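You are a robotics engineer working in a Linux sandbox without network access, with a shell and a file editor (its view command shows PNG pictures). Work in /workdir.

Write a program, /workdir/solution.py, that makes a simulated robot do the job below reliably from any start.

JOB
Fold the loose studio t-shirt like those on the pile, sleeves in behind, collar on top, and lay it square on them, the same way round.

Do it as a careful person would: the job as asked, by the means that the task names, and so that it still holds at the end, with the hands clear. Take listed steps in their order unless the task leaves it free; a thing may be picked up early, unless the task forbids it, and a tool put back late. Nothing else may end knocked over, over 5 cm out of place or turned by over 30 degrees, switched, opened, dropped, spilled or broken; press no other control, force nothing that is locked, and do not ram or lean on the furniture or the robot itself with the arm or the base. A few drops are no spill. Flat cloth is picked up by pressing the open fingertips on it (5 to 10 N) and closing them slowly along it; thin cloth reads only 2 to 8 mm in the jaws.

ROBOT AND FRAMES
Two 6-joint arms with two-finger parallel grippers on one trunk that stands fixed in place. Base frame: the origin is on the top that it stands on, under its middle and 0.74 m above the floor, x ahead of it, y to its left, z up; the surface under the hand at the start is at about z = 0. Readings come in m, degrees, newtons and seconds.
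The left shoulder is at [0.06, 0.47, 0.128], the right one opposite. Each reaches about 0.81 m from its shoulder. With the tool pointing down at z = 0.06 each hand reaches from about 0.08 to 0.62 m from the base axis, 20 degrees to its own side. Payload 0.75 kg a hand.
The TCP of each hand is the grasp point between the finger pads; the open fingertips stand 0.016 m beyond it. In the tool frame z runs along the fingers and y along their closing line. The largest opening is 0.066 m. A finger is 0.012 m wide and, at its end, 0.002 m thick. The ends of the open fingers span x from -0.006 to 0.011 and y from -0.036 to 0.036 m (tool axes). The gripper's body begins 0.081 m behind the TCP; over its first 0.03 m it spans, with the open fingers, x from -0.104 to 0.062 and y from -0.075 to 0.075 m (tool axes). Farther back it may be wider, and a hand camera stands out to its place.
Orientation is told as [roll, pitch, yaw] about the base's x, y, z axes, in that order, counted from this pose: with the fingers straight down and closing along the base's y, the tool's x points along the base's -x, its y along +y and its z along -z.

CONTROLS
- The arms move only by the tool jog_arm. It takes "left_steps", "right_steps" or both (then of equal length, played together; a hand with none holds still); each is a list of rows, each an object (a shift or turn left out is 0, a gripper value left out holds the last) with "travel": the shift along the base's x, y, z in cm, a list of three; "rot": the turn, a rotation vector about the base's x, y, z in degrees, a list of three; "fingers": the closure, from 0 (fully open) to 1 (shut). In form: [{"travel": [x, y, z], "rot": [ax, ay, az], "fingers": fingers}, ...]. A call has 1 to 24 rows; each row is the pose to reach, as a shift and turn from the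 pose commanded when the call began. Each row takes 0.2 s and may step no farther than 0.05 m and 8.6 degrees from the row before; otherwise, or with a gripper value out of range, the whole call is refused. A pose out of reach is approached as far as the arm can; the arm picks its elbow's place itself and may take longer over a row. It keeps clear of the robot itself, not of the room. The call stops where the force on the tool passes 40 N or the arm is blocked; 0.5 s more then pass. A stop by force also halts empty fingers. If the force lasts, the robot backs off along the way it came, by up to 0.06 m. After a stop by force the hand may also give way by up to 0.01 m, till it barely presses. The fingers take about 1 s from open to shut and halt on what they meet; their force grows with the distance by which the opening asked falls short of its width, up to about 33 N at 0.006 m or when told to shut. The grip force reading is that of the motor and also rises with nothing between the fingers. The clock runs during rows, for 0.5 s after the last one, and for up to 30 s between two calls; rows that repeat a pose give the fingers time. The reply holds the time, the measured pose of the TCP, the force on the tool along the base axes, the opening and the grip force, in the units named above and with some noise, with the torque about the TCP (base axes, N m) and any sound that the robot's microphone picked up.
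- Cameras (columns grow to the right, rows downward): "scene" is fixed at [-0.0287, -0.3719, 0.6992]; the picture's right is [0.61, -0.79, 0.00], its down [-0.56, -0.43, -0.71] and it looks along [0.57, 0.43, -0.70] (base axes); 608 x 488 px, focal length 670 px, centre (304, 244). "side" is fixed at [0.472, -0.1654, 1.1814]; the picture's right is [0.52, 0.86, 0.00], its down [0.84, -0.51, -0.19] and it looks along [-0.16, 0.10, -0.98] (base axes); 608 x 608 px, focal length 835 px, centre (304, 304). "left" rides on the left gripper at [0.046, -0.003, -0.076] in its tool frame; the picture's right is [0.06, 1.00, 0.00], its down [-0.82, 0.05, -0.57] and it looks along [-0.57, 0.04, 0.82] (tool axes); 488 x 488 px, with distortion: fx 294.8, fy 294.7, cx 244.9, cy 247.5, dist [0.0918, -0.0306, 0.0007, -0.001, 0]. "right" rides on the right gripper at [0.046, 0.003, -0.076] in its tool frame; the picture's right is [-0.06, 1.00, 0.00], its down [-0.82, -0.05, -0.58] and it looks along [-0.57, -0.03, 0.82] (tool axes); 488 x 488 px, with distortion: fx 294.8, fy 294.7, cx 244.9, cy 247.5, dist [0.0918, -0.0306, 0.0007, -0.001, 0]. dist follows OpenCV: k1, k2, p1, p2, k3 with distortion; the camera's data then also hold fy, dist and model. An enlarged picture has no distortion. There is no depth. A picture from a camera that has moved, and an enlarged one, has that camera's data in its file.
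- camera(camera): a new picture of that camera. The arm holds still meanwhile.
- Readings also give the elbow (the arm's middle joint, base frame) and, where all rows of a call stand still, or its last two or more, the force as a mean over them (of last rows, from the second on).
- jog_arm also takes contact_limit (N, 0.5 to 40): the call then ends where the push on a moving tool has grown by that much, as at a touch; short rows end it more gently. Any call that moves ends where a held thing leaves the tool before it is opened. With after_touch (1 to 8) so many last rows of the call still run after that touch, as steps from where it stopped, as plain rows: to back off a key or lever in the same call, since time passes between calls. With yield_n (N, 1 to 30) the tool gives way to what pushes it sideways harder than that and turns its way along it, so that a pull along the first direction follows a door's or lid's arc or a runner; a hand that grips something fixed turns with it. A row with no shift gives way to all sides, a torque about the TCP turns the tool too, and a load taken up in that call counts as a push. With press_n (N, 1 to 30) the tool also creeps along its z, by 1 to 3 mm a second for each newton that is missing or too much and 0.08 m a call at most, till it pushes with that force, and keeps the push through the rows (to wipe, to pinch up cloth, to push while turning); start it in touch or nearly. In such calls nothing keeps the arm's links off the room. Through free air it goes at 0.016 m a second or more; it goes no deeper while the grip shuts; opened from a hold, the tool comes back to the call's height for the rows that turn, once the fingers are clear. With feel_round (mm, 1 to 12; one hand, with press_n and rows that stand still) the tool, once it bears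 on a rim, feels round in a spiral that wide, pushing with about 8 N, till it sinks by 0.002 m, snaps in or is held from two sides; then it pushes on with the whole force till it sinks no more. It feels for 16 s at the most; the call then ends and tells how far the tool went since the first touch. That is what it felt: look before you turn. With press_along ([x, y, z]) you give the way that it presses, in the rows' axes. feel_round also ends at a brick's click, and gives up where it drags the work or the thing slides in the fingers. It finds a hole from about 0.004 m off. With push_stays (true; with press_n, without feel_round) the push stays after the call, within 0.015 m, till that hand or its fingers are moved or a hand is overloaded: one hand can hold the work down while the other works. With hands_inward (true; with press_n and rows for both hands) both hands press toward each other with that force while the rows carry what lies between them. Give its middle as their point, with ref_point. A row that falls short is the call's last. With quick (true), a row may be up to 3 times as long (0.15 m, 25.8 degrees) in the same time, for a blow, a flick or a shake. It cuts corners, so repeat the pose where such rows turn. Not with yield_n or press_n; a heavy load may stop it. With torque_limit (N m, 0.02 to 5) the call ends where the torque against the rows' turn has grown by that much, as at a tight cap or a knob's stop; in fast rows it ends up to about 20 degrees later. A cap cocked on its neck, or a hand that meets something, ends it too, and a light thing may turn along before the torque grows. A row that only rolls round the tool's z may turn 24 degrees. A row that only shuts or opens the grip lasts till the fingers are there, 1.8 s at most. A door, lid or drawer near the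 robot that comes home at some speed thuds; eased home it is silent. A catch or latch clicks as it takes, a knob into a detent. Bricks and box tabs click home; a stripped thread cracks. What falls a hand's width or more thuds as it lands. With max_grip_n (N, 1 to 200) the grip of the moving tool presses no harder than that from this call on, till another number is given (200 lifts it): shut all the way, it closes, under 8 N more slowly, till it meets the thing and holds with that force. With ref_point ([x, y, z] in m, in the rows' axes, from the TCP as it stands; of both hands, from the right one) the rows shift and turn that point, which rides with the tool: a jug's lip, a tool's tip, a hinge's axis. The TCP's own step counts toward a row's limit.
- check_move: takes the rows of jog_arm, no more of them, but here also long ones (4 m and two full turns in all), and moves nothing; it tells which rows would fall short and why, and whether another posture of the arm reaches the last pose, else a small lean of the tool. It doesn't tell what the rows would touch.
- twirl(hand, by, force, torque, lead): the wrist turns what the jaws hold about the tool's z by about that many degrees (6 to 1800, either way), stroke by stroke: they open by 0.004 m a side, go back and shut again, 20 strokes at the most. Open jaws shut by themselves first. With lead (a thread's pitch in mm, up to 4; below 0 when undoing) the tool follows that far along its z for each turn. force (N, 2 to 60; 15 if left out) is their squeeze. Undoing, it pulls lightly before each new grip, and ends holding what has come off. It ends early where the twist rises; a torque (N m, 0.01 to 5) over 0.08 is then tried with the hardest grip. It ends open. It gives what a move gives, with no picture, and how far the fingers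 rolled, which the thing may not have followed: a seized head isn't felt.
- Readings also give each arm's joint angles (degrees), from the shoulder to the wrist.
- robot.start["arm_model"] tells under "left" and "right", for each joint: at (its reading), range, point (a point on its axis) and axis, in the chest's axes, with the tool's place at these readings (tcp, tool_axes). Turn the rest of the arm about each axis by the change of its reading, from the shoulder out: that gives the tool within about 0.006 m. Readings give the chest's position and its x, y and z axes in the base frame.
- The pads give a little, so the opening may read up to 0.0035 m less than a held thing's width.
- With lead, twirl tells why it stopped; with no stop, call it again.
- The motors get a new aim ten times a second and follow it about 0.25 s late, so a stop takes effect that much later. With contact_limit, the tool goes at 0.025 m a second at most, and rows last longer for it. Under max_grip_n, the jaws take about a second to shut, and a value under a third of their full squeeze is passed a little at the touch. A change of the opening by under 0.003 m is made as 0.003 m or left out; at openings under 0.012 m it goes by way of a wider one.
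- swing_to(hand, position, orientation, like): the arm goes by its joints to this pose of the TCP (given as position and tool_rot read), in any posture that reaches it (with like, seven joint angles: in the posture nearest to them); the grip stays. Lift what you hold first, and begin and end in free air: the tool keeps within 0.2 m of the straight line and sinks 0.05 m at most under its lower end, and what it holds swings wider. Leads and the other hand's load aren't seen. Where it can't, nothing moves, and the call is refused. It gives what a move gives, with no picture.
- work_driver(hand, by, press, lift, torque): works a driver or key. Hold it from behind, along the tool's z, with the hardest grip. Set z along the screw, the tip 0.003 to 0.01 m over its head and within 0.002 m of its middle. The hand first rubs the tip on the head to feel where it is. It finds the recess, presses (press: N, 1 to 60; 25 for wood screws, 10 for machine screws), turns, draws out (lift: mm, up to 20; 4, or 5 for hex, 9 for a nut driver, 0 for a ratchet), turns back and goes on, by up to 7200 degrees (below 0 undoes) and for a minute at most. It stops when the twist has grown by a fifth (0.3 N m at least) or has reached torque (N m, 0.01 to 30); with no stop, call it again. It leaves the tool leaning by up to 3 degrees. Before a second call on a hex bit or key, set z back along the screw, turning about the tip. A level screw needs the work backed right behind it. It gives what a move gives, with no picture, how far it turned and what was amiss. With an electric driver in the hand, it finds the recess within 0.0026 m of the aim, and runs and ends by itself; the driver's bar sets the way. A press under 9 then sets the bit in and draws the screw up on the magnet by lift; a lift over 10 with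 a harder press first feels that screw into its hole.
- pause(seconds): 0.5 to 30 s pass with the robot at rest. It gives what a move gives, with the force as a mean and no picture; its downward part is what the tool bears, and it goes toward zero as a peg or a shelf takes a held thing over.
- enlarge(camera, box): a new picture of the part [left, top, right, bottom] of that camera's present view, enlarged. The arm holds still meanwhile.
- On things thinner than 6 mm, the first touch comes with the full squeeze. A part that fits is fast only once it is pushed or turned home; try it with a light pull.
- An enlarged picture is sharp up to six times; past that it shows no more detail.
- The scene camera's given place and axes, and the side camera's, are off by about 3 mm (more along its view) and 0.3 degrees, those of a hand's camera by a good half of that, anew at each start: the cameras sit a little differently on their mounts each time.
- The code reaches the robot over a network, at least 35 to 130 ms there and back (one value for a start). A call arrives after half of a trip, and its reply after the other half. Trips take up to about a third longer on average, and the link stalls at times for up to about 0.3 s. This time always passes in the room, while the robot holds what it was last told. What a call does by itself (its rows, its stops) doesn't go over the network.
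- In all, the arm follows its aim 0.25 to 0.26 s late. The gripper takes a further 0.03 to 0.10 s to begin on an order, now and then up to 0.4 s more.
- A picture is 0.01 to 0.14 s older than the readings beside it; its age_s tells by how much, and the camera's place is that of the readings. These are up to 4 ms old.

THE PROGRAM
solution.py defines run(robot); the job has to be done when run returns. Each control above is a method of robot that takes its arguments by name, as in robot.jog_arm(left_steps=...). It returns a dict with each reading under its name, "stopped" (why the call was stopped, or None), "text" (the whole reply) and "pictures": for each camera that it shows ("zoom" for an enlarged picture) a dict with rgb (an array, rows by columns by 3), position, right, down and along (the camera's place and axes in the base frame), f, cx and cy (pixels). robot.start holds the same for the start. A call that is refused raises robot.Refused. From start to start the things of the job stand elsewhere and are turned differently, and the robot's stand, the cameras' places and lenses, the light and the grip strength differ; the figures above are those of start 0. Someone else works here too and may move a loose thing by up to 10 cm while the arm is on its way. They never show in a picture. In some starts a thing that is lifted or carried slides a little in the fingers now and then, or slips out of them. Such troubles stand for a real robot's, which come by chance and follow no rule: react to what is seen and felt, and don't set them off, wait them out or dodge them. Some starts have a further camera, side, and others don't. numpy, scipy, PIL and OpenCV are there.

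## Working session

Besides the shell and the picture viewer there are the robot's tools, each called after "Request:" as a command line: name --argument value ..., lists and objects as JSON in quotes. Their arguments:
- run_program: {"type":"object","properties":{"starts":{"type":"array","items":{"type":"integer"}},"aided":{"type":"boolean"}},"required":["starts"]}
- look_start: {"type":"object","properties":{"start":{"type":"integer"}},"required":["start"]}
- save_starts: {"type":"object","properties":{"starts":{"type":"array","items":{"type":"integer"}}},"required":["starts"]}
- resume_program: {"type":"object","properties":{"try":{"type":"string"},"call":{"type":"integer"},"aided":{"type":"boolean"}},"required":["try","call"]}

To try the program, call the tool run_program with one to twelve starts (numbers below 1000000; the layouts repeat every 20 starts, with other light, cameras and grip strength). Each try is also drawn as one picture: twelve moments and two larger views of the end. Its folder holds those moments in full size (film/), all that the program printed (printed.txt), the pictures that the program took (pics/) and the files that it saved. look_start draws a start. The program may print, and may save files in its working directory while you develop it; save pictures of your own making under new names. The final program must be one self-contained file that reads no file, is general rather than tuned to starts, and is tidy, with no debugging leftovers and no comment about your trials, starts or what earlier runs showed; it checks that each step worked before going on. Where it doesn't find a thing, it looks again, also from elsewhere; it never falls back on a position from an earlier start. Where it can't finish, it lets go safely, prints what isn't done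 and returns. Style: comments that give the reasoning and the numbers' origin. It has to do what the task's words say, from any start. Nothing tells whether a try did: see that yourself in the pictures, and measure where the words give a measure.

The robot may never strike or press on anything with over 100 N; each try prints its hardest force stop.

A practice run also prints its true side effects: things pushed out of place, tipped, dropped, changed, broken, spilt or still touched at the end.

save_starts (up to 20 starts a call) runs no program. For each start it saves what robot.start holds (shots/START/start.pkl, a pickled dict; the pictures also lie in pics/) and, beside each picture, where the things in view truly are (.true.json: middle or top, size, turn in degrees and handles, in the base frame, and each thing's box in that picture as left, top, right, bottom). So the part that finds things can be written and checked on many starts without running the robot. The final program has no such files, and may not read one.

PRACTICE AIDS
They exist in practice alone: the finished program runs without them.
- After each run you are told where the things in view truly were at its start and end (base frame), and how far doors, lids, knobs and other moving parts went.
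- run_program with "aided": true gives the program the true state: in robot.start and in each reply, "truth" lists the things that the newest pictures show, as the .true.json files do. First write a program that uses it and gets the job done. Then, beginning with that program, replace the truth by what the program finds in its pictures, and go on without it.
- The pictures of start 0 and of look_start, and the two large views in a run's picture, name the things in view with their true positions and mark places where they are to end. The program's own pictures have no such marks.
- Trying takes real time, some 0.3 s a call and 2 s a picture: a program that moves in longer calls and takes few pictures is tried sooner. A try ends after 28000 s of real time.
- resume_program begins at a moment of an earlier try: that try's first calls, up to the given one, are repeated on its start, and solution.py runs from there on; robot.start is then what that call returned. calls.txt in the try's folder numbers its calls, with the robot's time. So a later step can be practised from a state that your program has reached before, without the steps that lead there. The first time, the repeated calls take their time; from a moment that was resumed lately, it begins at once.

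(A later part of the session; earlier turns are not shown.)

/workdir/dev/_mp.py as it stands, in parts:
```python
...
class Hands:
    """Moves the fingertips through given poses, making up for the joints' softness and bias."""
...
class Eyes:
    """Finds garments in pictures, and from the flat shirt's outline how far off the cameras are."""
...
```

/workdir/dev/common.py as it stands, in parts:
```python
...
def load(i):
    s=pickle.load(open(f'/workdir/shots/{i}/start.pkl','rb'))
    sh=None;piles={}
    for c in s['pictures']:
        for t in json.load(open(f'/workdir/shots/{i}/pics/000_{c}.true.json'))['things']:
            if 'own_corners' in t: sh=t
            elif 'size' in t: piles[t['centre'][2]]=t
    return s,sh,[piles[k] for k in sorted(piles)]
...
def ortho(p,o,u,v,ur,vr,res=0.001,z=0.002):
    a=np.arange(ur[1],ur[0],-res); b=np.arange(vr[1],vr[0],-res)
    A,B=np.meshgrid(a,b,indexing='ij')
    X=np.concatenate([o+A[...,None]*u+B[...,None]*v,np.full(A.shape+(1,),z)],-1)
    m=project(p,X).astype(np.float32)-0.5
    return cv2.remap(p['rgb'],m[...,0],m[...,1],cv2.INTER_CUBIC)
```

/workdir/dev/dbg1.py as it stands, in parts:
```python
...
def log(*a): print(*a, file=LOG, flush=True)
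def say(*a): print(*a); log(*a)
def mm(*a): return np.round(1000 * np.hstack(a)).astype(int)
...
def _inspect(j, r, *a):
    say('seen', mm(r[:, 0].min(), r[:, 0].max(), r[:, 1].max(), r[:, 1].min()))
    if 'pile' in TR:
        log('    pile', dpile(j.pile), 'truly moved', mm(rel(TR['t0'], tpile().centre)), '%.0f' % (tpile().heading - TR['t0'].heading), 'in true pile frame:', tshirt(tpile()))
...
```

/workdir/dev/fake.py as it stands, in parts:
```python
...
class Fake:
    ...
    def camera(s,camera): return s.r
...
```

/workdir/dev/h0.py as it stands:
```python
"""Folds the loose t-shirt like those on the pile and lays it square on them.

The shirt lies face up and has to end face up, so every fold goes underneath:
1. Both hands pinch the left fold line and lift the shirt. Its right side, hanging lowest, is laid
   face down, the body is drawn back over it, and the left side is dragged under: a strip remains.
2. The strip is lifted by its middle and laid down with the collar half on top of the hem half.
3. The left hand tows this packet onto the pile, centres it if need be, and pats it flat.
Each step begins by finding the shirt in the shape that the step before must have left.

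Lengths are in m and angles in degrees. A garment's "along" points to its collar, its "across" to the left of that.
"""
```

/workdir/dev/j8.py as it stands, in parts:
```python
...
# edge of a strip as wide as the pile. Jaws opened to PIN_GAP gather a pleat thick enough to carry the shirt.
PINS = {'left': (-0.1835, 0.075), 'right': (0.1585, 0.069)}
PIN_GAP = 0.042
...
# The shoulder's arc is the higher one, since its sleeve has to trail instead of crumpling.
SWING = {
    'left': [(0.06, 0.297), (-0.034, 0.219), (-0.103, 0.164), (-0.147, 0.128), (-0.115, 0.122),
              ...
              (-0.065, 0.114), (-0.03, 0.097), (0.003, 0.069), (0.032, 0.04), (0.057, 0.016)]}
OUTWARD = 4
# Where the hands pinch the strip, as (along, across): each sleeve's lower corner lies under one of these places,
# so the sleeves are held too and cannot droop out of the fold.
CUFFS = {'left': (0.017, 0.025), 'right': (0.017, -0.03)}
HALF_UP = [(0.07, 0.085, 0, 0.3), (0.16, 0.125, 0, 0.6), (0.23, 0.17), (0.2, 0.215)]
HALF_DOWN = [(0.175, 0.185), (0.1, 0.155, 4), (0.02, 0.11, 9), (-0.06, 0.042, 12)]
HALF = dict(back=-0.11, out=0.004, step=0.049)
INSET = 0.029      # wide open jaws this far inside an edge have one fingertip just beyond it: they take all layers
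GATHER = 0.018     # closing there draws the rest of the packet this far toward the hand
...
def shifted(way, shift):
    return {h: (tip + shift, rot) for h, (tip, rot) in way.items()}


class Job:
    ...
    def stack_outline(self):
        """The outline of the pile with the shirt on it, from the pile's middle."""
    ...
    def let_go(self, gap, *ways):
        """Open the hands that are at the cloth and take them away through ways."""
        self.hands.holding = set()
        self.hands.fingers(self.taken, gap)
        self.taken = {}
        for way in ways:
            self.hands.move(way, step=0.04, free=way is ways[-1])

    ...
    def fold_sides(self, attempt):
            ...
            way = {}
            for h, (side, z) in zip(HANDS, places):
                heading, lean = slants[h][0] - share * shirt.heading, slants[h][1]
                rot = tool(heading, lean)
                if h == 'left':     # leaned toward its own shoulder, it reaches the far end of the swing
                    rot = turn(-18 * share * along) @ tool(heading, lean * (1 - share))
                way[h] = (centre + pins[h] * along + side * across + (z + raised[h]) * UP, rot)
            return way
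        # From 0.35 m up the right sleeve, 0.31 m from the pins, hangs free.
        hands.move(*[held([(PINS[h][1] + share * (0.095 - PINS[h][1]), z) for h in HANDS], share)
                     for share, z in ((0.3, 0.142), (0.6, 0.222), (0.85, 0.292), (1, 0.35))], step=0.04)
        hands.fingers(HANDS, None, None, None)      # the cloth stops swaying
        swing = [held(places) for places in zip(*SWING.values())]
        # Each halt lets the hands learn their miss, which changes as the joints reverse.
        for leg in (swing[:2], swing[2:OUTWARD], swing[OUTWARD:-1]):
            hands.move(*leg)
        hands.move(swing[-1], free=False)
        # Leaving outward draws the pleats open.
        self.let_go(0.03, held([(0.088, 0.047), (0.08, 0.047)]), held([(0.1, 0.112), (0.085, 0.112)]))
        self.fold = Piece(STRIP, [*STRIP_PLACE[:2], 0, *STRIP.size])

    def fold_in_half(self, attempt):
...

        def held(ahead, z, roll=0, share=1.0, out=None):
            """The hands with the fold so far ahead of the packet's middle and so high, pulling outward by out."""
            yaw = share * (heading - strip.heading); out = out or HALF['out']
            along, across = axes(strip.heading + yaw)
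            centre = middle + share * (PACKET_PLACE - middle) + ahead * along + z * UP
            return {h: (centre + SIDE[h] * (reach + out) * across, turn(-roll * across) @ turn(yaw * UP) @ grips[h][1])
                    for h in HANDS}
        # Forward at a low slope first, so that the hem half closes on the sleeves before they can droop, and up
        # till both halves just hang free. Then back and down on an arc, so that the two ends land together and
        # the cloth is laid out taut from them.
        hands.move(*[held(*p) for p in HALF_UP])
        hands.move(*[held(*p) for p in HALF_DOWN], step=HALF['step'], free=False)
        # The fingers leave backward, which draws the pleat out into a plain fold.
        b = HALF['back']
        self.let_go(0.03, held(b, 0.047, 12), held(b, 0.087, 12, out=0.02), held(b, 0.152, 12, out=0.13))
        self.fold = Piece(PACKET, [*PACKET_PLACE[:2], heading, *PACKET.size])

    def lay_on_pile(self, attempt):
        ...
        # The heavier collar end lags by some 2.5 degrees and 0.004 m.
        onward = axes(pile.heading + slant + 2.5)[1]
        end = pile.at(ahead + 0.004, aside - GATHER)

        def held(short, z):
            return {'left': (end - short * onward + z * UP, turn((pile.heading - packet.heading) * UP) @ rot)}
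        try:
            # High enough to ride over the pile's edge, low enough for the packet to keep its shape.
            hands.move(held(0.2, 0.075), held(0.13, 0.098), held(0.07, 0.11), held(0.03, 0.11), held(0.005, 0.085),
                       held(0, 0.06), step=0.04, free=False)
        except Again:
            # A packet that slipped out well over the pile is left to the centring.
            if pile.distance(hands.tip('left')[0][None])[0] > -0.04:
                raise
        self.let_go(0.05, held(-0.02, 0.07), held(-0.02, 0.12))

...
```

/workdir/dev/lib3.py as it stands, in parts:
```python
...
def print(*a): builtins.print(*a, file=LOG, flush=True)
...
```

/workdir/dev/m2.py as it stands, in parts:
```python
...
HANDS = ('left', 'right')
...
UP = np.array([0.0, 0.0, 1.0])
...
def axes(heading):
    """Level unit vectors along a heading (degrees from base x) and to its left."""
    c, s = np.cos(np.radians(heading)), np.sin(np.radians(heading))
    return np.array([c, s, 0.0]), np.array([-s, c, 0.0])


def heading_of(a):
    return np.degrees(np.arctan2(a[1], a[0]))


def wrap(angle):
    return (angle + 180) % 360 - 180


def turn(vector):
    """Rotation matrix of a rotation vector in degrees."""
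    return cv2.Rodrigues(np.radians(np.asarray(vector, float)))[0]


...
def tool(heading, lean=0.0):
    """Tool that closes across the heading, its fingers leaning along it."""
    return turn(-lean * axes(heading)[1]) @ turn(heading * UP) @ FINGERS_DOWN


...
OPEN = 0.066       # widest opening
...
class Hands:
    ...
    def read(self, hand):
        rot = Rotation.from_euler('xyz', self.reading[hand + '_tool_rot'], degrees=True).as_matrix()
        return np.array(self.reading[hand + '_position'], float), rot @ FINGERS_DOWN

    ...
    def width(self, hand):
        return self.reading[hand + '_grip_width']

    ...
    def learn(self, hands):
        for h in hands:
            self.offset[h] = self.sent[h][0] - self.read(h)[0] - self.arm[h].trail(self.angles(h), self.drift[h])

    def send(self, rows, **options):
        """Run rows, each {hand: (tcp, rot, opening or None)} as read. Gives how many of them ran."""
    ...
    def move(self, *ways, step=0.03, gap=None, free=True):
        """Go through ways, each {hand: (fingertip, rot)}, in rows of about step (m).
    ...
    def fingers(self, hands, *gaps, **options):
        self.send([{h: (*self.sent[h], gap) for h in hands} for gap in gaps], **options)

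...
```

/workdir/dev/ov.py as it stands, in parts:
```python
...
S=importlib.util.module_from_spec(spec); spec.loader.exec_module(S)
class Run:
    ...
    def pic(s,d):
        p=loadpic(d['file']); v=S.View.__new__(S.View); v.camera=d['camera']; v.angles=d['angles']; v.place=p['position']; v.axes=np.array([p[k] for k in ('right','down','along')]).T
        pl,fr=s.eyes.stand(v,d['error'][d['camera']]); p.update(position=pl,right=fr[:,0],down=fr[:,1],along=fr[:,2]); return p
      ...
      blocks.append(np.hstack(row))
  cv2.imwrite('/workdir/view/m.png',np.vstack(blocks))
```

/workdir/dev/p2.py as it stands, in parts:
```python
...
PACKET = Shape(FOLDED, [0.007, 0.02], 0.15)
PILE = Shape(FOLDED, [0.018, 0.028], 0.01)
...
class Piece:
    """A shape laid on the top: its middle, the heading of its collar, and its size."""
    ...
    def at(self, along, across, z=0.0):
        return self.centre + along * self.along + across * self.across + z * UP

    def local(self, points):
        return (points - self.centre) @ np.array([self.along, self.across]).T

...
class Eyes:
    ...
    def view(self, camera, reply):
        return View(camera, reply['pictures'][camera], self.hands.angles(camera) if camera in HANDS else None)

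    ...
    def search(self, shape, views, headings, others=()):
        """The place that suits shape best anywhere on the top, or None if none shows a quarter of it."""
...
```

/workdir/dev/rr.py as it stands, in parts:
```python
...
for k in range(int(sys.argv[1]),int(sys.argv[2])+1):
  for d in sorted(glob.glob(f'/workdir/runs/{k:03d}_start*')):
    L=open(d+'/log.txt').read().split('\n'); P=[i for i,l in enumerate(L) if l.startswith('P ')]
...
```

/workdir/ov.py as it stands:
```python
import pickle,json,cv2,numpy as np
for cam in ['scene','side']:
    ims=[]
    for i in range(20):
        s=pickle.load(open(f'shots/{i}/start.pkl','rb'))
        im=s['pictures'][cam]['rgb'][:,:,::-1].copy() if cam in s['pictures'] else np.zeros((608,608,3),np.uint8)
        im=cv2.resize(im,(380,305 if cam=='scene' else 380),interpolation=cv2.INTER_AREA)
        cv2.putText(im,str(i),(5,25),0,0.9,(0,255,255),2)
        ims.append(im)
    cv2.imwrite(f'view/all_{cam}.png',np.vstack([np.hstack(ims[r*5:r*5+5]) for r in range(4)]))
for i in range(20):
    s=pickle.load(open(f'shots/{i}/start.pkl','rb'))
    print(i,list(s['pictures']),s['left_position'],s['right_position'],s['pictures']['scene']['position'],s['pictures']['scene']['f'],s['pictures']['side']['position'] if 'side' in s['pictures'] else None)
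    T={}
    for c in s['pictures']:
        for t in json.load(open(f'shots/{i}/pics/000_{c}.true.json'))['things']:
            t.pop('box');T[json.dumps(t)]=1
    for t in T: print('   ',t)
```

View /workdir/runs/067_start6013/film.png

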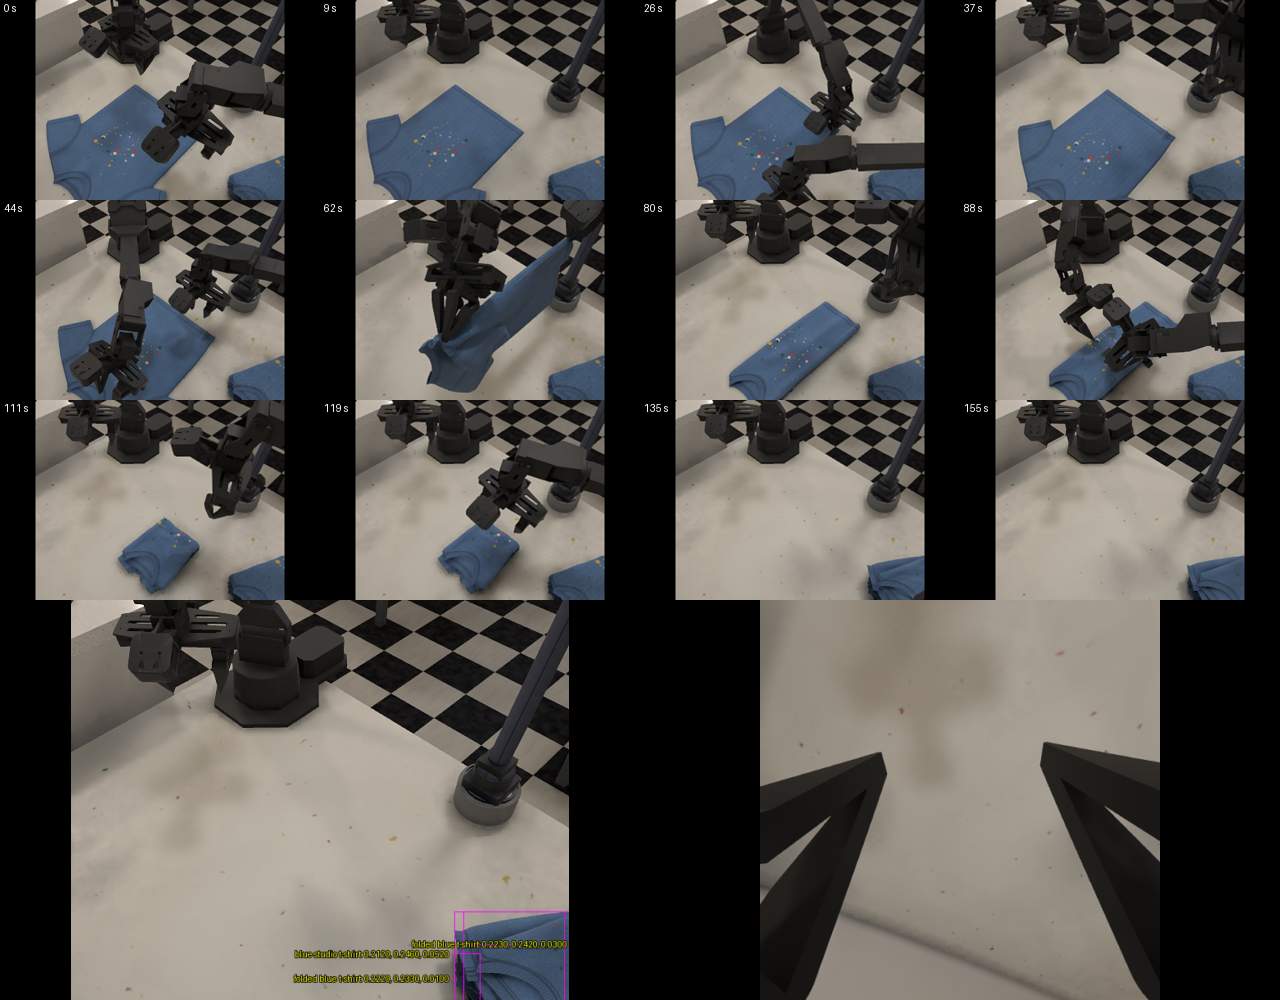

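```bash
cd /workdir/dev; cat > rt.py <<'E'
# rt.py RUN START 'dict(...)' : build a solution that tows the packet of that try
import sys,re,pickle,subprocess
from common import *
run,st,var=sys.argv[1:4]; d=f'/workdir/runs/{run}_start{st}'
D=pickle.load(open(d+'/dump.pkl','rb')); k=max(i for i,x in enumerate(D) if x['tag']=='find_pile'); e=D[k]
L=open(d+'/log.txt').read().split('\n'); G=lambda l:list(map(float,re.search(r'\((-?\d+) (-?\d+)\) (-?[\d.]+) L (\d+) W (\d+)',l).groups()))
x,y,h,_,_=G([l for l in L if l.startswith('pile')][-1]); iP=[i for i,l in enumerate(L) if l.startswith('P ')][0]; px,py,ph,pl,pw=G(L[iP+1])
s0=load(int(st)%20)[0]; base={k:s0[k] for k in ('arm_model','chest position')}
calls=[l.split() for l in open(d+'/calls.txt') if l[0].isdigit()]
n=[int(c[0]) for c in calls if c[-1]=='jog_arm' and float(c[1])<e['clock']+0.05][-1]
open('x6.py','w').write(f'''

X={var}
def run(robot):
    import traceback
    class R:
        start = {{**{base!r}, **robot.start, 'pictures': dict.fromkeys({list(e['error'])!r})}}
        def __getattr__(self, k): return getattr(robot, k)
    try:
        log('K', {st}, X)
        j = Job(R()); j.eyes.error = {{k: np.array(v) for k, v in { {k:v.tolist() for k,v in e['error'].items()} !r}.items()}}
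        j.hands.bias = {{h: j.eyes.error[h][6:] for h in HANDS}}
        j.pile = Piece(PILE, [{x/1000}, {y/1000}, {h}, *PILE.size]); packet = Piece(PACKET, [{px/1000}, {py/1000}, {ph}, {pl/1000}, {pw/1000}])
        tow(j, packet); j.stack_outline()
    except Exception: print('CRASH', traceback.format_exc()[-400:])
''')
subprocess.run('./mk.sh h0.py m2.py p2.py j8.py dbg1.py x7.py x6.py >/dev/null',shell=True); print('call',n)
E
cat > x7.py <<'E'


def peek(job, tag, frame):
    for cam in ('side', 'scene'):
        r = job.hands.robot.camera(camera=cam); job.eyes.view(cam, r)
        T = [t for t in r['truth'] if 'own_corners' in t]
        if T:
            o = job.hands.tip('left')[0] * [1, 1, 0]; F = np.array([*axes(frame), UP])
            c = (np.array(T[0]['own_corners'] + [T[0]['neck']]) - o) @ F.T
            say('PEEK', tag, 'neck', mm(c[4]), 'rel: hL hR cR cL', *[mm((q - c[4])[:2]) for q in c[:4]]); return

def tow(self, packet):
    hands, pile = self.hands, self.pile
    inset, gap = X.get('inset', INSET), X.get('gap', OPEN)
    slant = X.get('k', 0.7) * np.clip(wrap(heading_of(pile.centre - packet.centre) - heading_of(pile.across)), -20, 45)
    ahead = X.get('a', 0.002) - (packet.width / 2 - inset) * np.tan(np.radians(slant))
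    aside = packet.width / 2 - inset
    tip, rot = packet.at(ahead, aside, 0.006), turn(-5 * packet.along) @ tool(packet.heading + X.get('yaw', 0))
    hands.move({'left': (tip + 0.18 * UP, rot)}, step=0.045)
    grips = {'left': (tip, rot)}
    hands.move(shifted(grips, 0.075 * UP), step=0.04, gap=gap)
    if X.get('peek'): peek(self, 'before', packet.heading)
    hands.move(shifted(grips, 0.04 * UP), step=0.04, gap=gap); hands.move(shifted(grips, 0.012 * UP), free=False)
    press = dict(press_n=X.get('press', 8), press_along=[0, 0, -1]); hands.fingers(grips, *[gap] * 5, **press)
    p, r = hands.sent['left']; sweep = -X.get('sweep', 0) * packet.across
    hands.send([{'left': (p + sweep * (gap - max(g, 0.008)) / 2, r, g)} for g in (*np.arange(gap - 0.006, 0.012, -0.006), 0)], **press)
    hands.fingers(grips, 0); hands.learn(grips)
    t = hands.tip('left')[0]; say('pinch', hands.width('left'), mm(packet.local(t[None])[0] - [ahead, aside]))
    self.taken = {'left': (np.r_[t[:2], tip[2]], rot)}; hands.holding = {'left'}
    hands.move(shifted(self.taken, 0.04 * UP))
    if X.get('peek'): peek(self, 'lifted', packet.heading)
    onward = axes(pile.heading + slant + 2.5)[1]
    end = pile.at(ahead + 0.004, aside - GATHER - X.get('g', 0))
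    def held(short, z):
        return {'left': (end - short * onward + z * UP, turn((pile.heading - packet.heading) * UP) @ rot)}
    W = [held(*w) for w in X.get('way', [(0.2, 0.075), (0.13, 0.098), (0.07, 0.11), (0.03, 0.11), (0.005, 0.085), (0, 0.06)])]
    if X.get('peek'):
        for i, w in enumerate(W):
            hands.move(w, step=0.04, free=False)
            if i in (0, 1, 3, 5): peek(self, 'way%d' % i, pile.heading)
    else: hands.move(*W, step=0.04, free=False)
    o = X.get('leave', -0.02)
    self.let_go(X.get('open', 0.05), held(o, 0.07), held(o, 0.12))
    peek(self, 'end', pile.heading)
E
python3 rt.py 067 6013 'dict(peek=1)'
```

```text
call 80
```

Request:
resume_program --try "067_start6013" --call 80 --aided true

```text
start 6013: the program ran to its end; ended at 142 s after 26 calls; force stops 0; side effects: none; picture: runs/068_start6013/film.png
truly, at the start (base frame, m): blue studio t-shirt middle [0.398, -0.153, 0.002], its own corners (two of the hem, then the upper outer ends) [[0.187, -0.01, 0.002], [0.199, -0.311, 0.002], [0.507, -0.379, 0.003], [0.49, 0.081, 0.003]], the middle of its top edge [0.578, -0.146, 0.002], 100% lying open; folded blue t-shirt middle [0.223, 0.242, 0.03], turned -113.0 degrees; folded blue t-shirt middle [0.222, 0.233, 0.01], turned -116.0 degrees
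truly, at the end (base frame, m): blue studio t-shirt middle [0.214, 0.25, 0.055], its own corners (two of the hem, then the upper outer ends) [[0.319, 0.224, 0.057], [0.295, 0.162, 0.054], [0.247, 0.309, 0.069], [0.219, 0.195, 0.056]], the middle of its top edge [0.295, 0.221, 0.066], 27% lying open; folded blue t-shirt middle [0.223, 0.242, 0.03], turned -113.0 degrees; folded blue t-shirt middle [0.222, 0.233, 0.01], turned -116.0 degrees
PEEK before neck [105 -50  15] rel: hL hR cR cL [17 20] [ 22 -26] [-80  71] [-67 -55]
pinch 0.0082 [-1 -4]
PEEK lifted neck [ 98 -20  12] rel: hL hR cR cL [22 28] [ 24 -41] [-74  30] [-66 -56]
PEEK way0 neck [88  7 33] rel: hL hR cR cL [ 3 40] [ 34 -28] [-66   4] [-55 -53]
PEEK way1 neck [89 -6 57] rel: hL hR cR cL [10 35] [ 26 -27] [-65  17] [-60 -31]
PEEK way3 neck [ 92 -19  75] rel: hL hR cR cL [14 23] [ 21 -47] [-67  29] [-62 -38]
PEEK way5 neck [ 99 -24  66] rel: hL hR cR cL [20 14] [ 23 -53] [-74  34] [-60 -51]
PEEK end neck [113 -41  66] rel: hL hR cR cL [21 12] [ 23 -54] [-78  63] [-60 -53]
seen [ -93   89   94 -100]
CRASH  f(self, *a, **k); after(self, r, *a, **k); return r
                          ~~~~~^^^^^^^^^^^^^^^^^^
  File "solution.py", line 984, in _inspect
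    log('    pile', dpile(j.pile), 'truly moved', mm(rel(TR['t0'], tpile().centre)), '%.0f' % (tpile().heading - TR['t0'].heading), 'in true pile frame:', tshirt(tpile()))
                                                         ~~^^^^^^
KeyError: 't0'
```

```bash
cd /workdir/dev; python3 rt.py 067 6013 'dict(peek=1,sweep=1,g=0.012)'
```

```text
call 80
```

Request:
resume_program --try "067_start6013" --call 80 --aided true

```text
start 6013: the program ran to its end; ended at 142 s after 26 calls; force stops 0; side effects: none; picture: runs/069_start6013/film.png
truly, at the start (base frame, m): blue studio t-shirt middle [0.398, -0.153, 0.002], its own corners (two of the hem, then the upper outer ends) [[0.187, -0.01, 0.002], [0.199, -0.311, 0.002], [0.507, -0.379, 0.003], [0.49, 0.081, 0.003]], the middle of its top edge [0.578, -0.146, 0.002], 100% lying open; folded blue t-shirt middle [0.223, 0.242, 0.03], turned -113.0 degrees; folded blue t-shirt middle [0.222, 0.233, 0.01], turned -116.0 degrees
truly, at the end (base frame, m): blue studio t-shirt middle [0.205, 0.233, 0.054], its own corners (two of the hem, then the upper outer ends) [[0.305, 0.198, 0.061], [0.28, 0.138, 0.052], [0.243, 0.292, 0.063], [0.207, 0.18, 0.055]], the middle of its top edge [0.283, 0.199, 0.065], 27% lying open; folded blue t-shirt middle [0.223, 0.242, 0.03], turned -113.0 degrees; folded blue t-shirt middle [0.222, 0.233, 0.01], turned -116.0 degrees
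PEEK before neck [104 -49  15] rel: hL hR cR cL [17 20] [ 22 -26] [-80  71] [-67 -55]
pinch 0.0078 [  2 -29]
PEEK lifted neck [ 98 -18  17] rel: hL hR cR cL [19 35] [ 26 -30] [-77  30] [-64 -53]
PEEK way0 neck [93  3 25] rel: hL hR cR cL [10 43] [ 32 -25] [-73  11] [-56 -57]
PEEK way1 neck [ 92 -11  49] rel: hL hR cR cL [14 37] [ 27 -25] [-71  24] [-62 -34]
PEEK way3 neck [ 96 -29  73] rel: hL hR cR cL [18 16] [ 18 -52] [-74  42] [-64 -38]
PEEK way5 neck [ 97 -35  64] rel: hL hR cR cL [22  9] [ 22 -55] [-74  48] [-61 -43]
PEEK end neck [113 -53  65] rel: hL hR cR cL [21  8] [ 21 -57] [-73  70] [-63 -47]
seen [ -93   92   75 -121]
CRASH  f(self, *a, **k); after(self, r, *a, **k); return r
                          ~~~~~^^^^^^^^^^^^^^^^^^
  File "solution.py", line 984, in _inspect
    log('    pile', dpile(j.pile), 'truly moved', mm(rel(TR['t0'], tpile().centre)), '%.0f' % (tpile().heading - TR['t0'].heading), 'in true pile frame:', tshirt(tpile()))
                                                         ~~^^^^^^
KeyError: 't0'
```

```bash
cd /workdir/dev; sed -i "s/    if 'pile' in TR:\$/    if 'pile' in TR and TR.get('t0'):/" dbg1.py; python3 rt.py 067 6013 'dict(way=[(0.2,0.09),(0.14,0.135),(0.09,0.15),(0.05,0.13),(0.015,0.095),(0,0.06)])'
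```

```text
call 80
```

Request:
resume_program --try "067_start6013" --call 80 --aided true

```text
start 6013: the program ran to its end; ended at 137 s after 15 calls; force stops 0; side effects: none; picture: runs/070_start6013/film.png
truly, at the start (base frame, m): blue studio t-shirt middle [0.398, -0.153, 0.002], its own corners (two of the hem, then the upper outer ends) [[0.187, -0.01, 0.002], [0.199, -0.311, 0.002], [0.507, -0.379, 0.003], [0.49, 0.081, 0.003]], the middle of its top edge [0.578, -0.146, 0.002], 100% lying open; folded blue t-shirt middle [0.223, 0.242, 0.03], turned -113.0 degrees; folded blue t-shirt middle [0.222, 0.233, 0.01], turned -116.0 degrees
truly, at the end (base frame, m): blue studio t-shirt middle [0.214, 0.241, 0.054], its own corners (two of the hem, then the upper outer ends) [[0.318, 0.22, 0.048], [0.296, 0.149, 0.05], [0.245, 0.302, 0.068], [0.223, 0.188, 0.056]], the middle of its top edge [0.293, 0.213, 0.071], 27% lying open; folded blue t-shirt middle [0.223, 0.242, 0.03], turned -113.0 degrees; folded blue t-shirt middle [0.222, 0.233, 0.01], turned -116.0 degrees
NOTE 125.8 stopped in row 6 (left hand): the held thing left the tool; the commanded pose i []
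pinch 0.0073 [ 0 -7]
PEEK end neck [114 -46  71] rel: hL hR cR cL [20 16] [ 28 -58] [-79  63] [-55 -50]
seen [ -94   92   84 -105]
```

```bash
cd /workdir/dev; python3 rt.py 067 6013 'dict(a=0.03)'
```

```text
call 80
```

Request:
resume_program --try "067_start6013" --call 80 --aided true

```text
start 6013: the program ran to its end; ended at 138 s after 15 calls; force stops 0; side effects: none; picture: runs/071_start6013/film.png
truly, at the start (base frame, m): blue studio t-shirt middle [0.398, -0.153, 0.002], its own corners (two of the hem, then the upper outer ends) [[0.187, -0.01, 0.002], [0.199, -0.311, 0.002], [0.507, -0.379, 0.003], [0.49, 0.081, 0.003]], the middle of its top edge [0.578, -0.146, 0.002], 100% lying open; folded blue t-shirt middle [0.223, 0.242, 0.03], turned -113.0 degrees; folded blue t-shirt middle [0.222, 0.233, 0.01], turned -116.0 degrees
truly, at the end (base frame, m): blue studio t-shirt middle [0.225, 0.237, 0.056], its own corners (two of the hem, then the upper outer ends) [[0.328, 0.234, 0.055], [0.321, 0.163, 0.036], [0.244, 0.297, 0.066], [0.236, 0.186, 0.055]], the middle of its top edge [0.302, 0.229, 0.062], 26% lying open; folded blue t-shirt middle [0.223, 0.242, 0.03], turned -113.0 degrees; folded blue t-shirt middle [0.222, 0.233, 0.01], turned -116.0 degrees
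pinch 0.0076 [ 0 -2]
PEEK end neck [ 88 -28  62] rel: hL hR cR cL [22 15] [ 43 -53] [-80  40] [-44 -65]
seen [-94  98  86 -96]
```

```bash
cd /workdir/dev; python3 rt.py 067 6013 'dict(way=[(0.2,0.1),(0.16,0.17),(0.11,0.195),(0.085,0.16),(0.05,0.125),(0.015,0.09),(0,0.06)])'
```

```text
call 80
```

Request:
resume_program --try "067_start6013" --call 80 --aided true

```text
start 6013: the program ran to its end; ended at 144 s after 15 calls; force stops 0; side effects: none; picture: runs/072_start6013/film.png
truly, at the start (base frame, m): blue studio t-shirt middle [0.398, -0.153, 0.002], its own corners (two of the hem, then the upper outer ends) [[0.187, -0.01, 0.002], [0.199, -0.311, 0.002], [0.507, -0.379, 0.003], [0.49, 0.081, 0.003]], the middle of its top edge [0.578, -0.146, 0.002], 100% lying open; folded blue t-shirt middle [0.223, 0.242, 0.03], turned -113.0 degrees; folded blue t-shirt middle [0.222, 0.233, 0.01], turned -116.0 degrees
truly, at the end (base frame, m): blue studio t-shirt middle [0.218, 0.243, 0.054], its own corners (two of the hem, then the upper outer ends) [[0.296, 0.235, 0.042], [0.278, 0.097, 0.019], [0.244, 0.305, 0.074], [0.232, 0.193, 0.051]], the middle of its top edge [0.298, 0.224, 0.074], 28% lying open; folded blue t-shirt middle [0.223, 0.242, 0.03], turned -113.0 degrees; folded blue t-shirt middle [0.222, 0.233, 0.01], turned -116.0 degrees
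pinch 0.0084 [-1 -2]
PEEK end neck [113 -35  74] rel: hL hR cR cL [-6  9] [  31 -125] [-81  54] [-49 -54]
seen [ -93   94   93 -119]
```

```bash
cd /workdir/dev; cat > tr.py <<'E'
# tr.py a b : last look of resumed tows
import sys,re,glob
from ov import *
ims=[]; n=300
for k in range(int(sys.argv[1]),int(sys.argv[2])+1):
  for d in sorted(glob.glob(f'/workdir/runs/{k:03d}_start*')):
    st=int(d.split('start')[1]); D=pickle.load(open(d+'/dump.pkl','rb')); e=[x for x in D if x['camera']=='left'][-1]
    f=sorted(glob.glob(d+'/pics/*left.png'),key=lambda f:int(os.path.basename(f).split('_')[0]))[-1]
    R=Run.__new__(Run); s0,_,pl=load(st%20)
    class Q: start=s0
    R.hands=S.Hands(Q); R.eyes=S.Eyes(Q,R.hands); e['file']=f; pic=R.pic(e); t=np.radians((pl[-1]['yaw']+180)%180-90); u=np.array([np.cos(t),np.sin(t)])
    im=ortho(pic,np.array(pl[-1]['centre'][:2]),u,np.array([-u[1],u[0]]),(-.15,.15),(-.15,.15),0.3/n,0.055)[:n,:n,::-1].copy(); im=np.clip(im*(215/np.percentile(im,90)),0,255).astype(np.uint8)
    cv2.rectangle(im,(60,50),(240,250),(0,200,0),1); cv2.putText(im,f'{k} {st}',(4,16),0,0.5,(0,0,255),1); ims.append(im)
per=min(6,len(ims))
while len(ims)%per: ims.append(ims[0]*0)
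cv2.imwrite('/workdir/view/m.png',np.vstack([np.hstack(ims[i:i+per]) for i in range(0,len(ims),per)]))
E
OMP_NUM_THREADS=1 python3 tr.py 68 72
```

```text
(no output)
```

View /workdir/view/m.png

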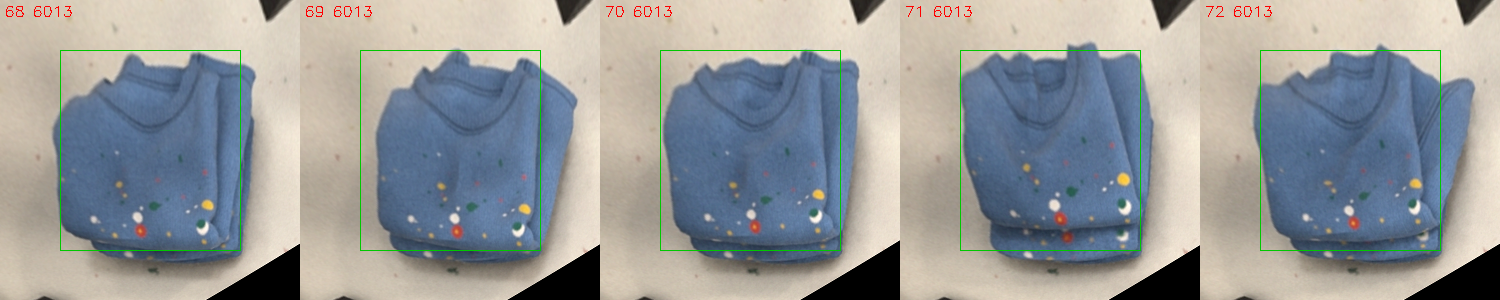

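```bash
cd /workdir/dev; python3 rt.py 067 6013 'dict(way=[(0.2,0.06),(0.13,0.075),(0.07,0.082),(0.02,0.08),(0,0.06)])'
```

```text
call 80
```

Request:
resume_program --try "067_start6013" --call 80 --aided true

```text
start 6013: the program ran to its end; ended at 138 s after 15 calls; force stops 0; side effects: none; picture: runs/073_start6013/film.png
truly, at the start (base frame, m): blue studio t-shirt middle [0.398, -0.153, 0.002], its own corners (two of the hem, then the upper outer ends) [[0.187, -0.01, 0.002], [0.199, -0.311, 0.002], [0.507, -0.379, 0.003], [0.49, 0.081, 0.003]], the middle of its top edge [0.578, -0.146, 0.002], 100% lying open; folded blue t-shirt middle [0.223, 0.242, 0.03], turned -113.0 degrees; folded blue t-shirt middle [0.222, 0.233, 0.01], turned -116.0 degrees
truly, at the end (base frame, m): blue studio t-shirt middle [0.212, 0.246, 0.054], its own corners (two of the hem, then the upper outer ends) [[0.321, 0.227, 0.053], [0.295, 0.159, 0.053], [0.244, 0.301, 0.071], [0.213, 0.189, 0.055]], the middle of its top edge [0.291, 0.216, 0.048], 27% lying open; folded blue t-shirt middle [0.223, 0.242, 0.03], turned -113.0 degrees; folded blue t-shirt middle [0.222, 0.233, 0.01], turned -116.0 degrees
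pinch 0.0084 [-1 -3]
PEEK end neck [111 -46  48] rel: hL hR cR cL [23 22] [ 26 -51] [-76  60] [-61 -55]
seen [ -93   90   86 -103]
```

```bash
cd /workdir/dev; python3 rt.py 067 6013 'dict(inset=0.02,gap=0.05,g=-0.004,way=[(0.2,0.07),(0.13,0.09),(0.07,0.095),(0.02,0.09),(0,0.06)])'
```

```text
call 80
```

Request:
resume_program --try "067_start6013" --call 80 --aided true

```text
start 6013: the program ran to its end; ended at 141 s after 15 calls; force stops 0; side effects: none; picture: runs/074_start6013/film.png
truly, at the start (base frame, m): blue studio t-shirt middle [0.398, -0.153, 0.002], its own corners (two of the hem, then the upper outer ends) [[0.187, -0.01, 0.002], [0.199, -0.311, 0.002], [0.507, -0.379, 0.003], [0.49, 0.081, 0.003]], the middle of its top edge [0.578, -0.146, 0.002], 100% lying open; folded blue t-shirt middle [0.223, 0.242, 0.03], turned -113.0 degrees; folded blue t-shirt middle [0.222, 0.233, 0.01], turned -116.0 degrees
truly, at the end (base frame, m): blue studio t-shirt middle [0.203, 0.241, 0.053], its own corners (two of the hem, then the upper outer ends) [[0.306, 0.2, 0.054], [0.271, 0.142, 0.053], [0.246, 0.298, 0.055], [0.195, 0.186, 0.056]], the middle of its top edge [0.281, 0.206, 0.05], 28% lying open; folded blue t-shirt middle [0.223, 0.242, 0.03], turned -113.0 degrees; folded blue t-shirt middle [0.222, 0.233, 0.01], turned -116.0 degrees
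pinch 0.0084 [ 1 -2]
PEEK end neck [111 -71  50] rel: hL hR cR cL [25  4] [ 16 -63] [-68  71] [-72 -52]
seen [ -93   90   84 -120]
```

```bash
cd /workdir/dev; OMP_NUM_THREADS=1 python3 tr.py 73 74
```

```text
(no output)
```

View /workdir/view/m.png

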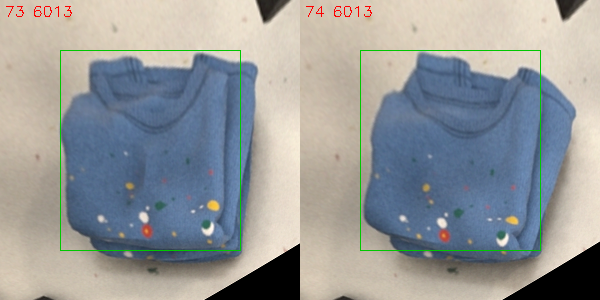

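```bash
cd /workdir/dev; python3 - <<'E'
import re,numpy as np
s=open('j8.py').read()
old={'left': [(0.06, 0.297), (-0.034, 0.219), (-0.103, 0.164), (-0.147, 0.128), (-0.115, 0.122),
             (-0.069, 0.084), (-0.033, 0.047), (0.006, 0.032), (0.042, 0.026), (0.073, 0.016)],
    'right': [(0.06, 0.297), (-0.034, 0.218), (-0.096, 0.169), (-0.135, 0.139), (-0.104, 0.135),
              (-0.065, 0.114), (-0.03, 0.097), (0.003, 0.069), (0.032, 0.04), (0.057, 0.016)]}
new={}
for h,dL,yf in (('left',0.005,-0.075),('right',0.012,-0.078)):
    a=np.array(old[h]); k=1+dL/(a[-1,0]-yf); b=a.copy(); b[:3,1]+=dL; b[3:,0]=yf+k*(a[3:,0]-yf); b[3:,1]=k*a[3:,1]; b[-1,1]=0.016
    new[h]=[tuple(float(x) for x in r) for r in b.round(3)]
f=lambda r:', '.join(map(str,r))
txt=f"SWING = {{\n    'left': [{f(new['left'][:5])},\n             {f(new['left'][5:])}],\n    'right': [{f(new['right'][:5])},\n              {f(new['right'][5:])}]}}\n"
s=s[:s.index("SWING = {")]+txt+s[s.index("OUTWARD = 4"):]
s=s.replace("PINS = {'left': (-0.1835, 0.075), 'right': (0.1585, 0.069)}","PINS = {'left': (-0.1835, 0.08), 'right': (0.1555, 0.081)}")
s=s.replace("(0.85, 0.292), (1, 0.35))]","(0.85, 0.3), (1, 0.36))]").replace("From 0.35 m up the right sleeve, 0.31 m","From 0.36 m up the right sleeve, 0.32 m")
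s=s.replace("held([(0.088, 0.047), (0.08, 0.047)]), held([(0.1, 0.112), (0.085, 0.112)])","held([(0.093, 0.047), (0.092, 0.047)]), held([(0.105, 0.112), (0.097, 0.112)])")
s=s.replace("CUFFS = {'left': (0.017, 0.025), 'right': (0.017, -0.03)}","CUFFS = {'left': (0.015, 0.022), 'right': (0.015, -0.033)}")
s=s.replace("HALF_UP = [(0.07, 0.085, 0, 0.3), (0.16, 0.125, 0, 0.6), (0.23, 0.17), (0.2, 0.215)]","HALF_UP = [(0.07, 0.085, 0, 0, 0.3), (0.16, 0.125, 0, 0, 0.6), (0.23, 0.17, 0.01), (0.2, 0.215, 0.015)]")
s=s.replace("HALF_DOWN = [(0.175, 0.185), (0.1, 0.155, 4), (0.02, 0.11, 9), (-0.06, 0.042, 12)]","HALF_DOWN = [(0.175, 0.185, 0.015), (0.1, 0.155, -0.003, 4), (0.02, 0.11, -0.003, 9), (-0.06, 0.042, 0, 12)]")
s=s.replace("def held(ahead, z, roll=0, share=1.0, out=None):","def held(ahead, z, aside=0, roll=0, share=1.0, out=None):")
s=s.replace("+ ahead * along + z * UP\n","+ ahead * along + aside * across + z * UP\n")
s=s.replace("held(b, 0.047, 12), held(b, 0.087, 12, out=0.02), held(b, 0.152, 12, out=0.13)","held(b, 0.047, 0, 12), held(b, 0.087, 0, 12, out=0.02), held(b, 0.152, 0, 12, out=0.13)")
s=s.replace("held(0.2, 0.075), held(0.13, 0.098), held(0.07, 0.11), held(0.03, 0.11), held(0.005, 0.085),\n                       held(0, 0.06), step","held(0.2, 0.07), held(0.13, 0.09), held(0.07, 0.098), held(0.03, 0.098), held(0.005, 0.08),\n                       held(0, 0.06), step")
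open('j8.py','w').write(s); print(txt)
E
cat > v8.py <<'E'


def vary(k):
    v = k // 100 % 2
    if v:
        HALF_UP[2:] = [(0.22, 0.17, 0.01), (0.18, 0.215, 0.022)]
        HALF_DOWN[:] = [(0.145, 0.18, 0.022), (0.11, 0.15, -0.003, 4), (0.04, 0.11, -0.003, 9), (-0.045, 0.042, 0, 12)]
        HALF.update(back=-0.10, step=0.04, out=0.007)
    log('K', k, v)
E
./mk.sh h0.py m2.py p2.py j8.py dbg1.py v8.py; OMP_NUM_THREADS=1 python3 fake2.py $(seq 0 19) | tr '\n' ' '
```

```text
SWING = {
    'left': [(0.06, 0.302), (-0.034, 0.224), (-0.103, 0.169), (-0.149, 0.132), (-0.116, 0.126),
             (-0.069, 0.087), (-0.032, 0.049), (0.009, 0.033), (0.046, 0.027), (0.078, 0.016)],
    'right': [(0.06, 0.309), (-0.034, 0.23), (-0.096, 0.181), (-0.14, 0.151), (-0.106, 0.147),
              (-0.064, 0.124), (-0.026, 0.106), (0.01, 0.075), (0.042, 0.044), (0.069, 0.016)]}

built
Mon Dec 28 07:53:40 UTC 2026
   drawn [-0.019  0.067] 17 0 123 1 102 2 109 3 102 4 103 5 103    6 trunk left 0 [0.06  0.149 0.271] 6 110    drawn [-0.019  0.067] 7 7 121 8 107    drawn [-0.012  0.038] 11 9 123    drawn [-0.012  0.038] 9 10 124    drawn [-0.013  0.038] 4 11 123    drawn [-0.011  0.054] 6 12 122    drawn [-0.011  0.038] 2 13 123 14 103 15 107 16 106 17 105    drawn [-0.015  0.037] 4 18 121    drawn [-0.014  0.038] 5 19 121 
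```

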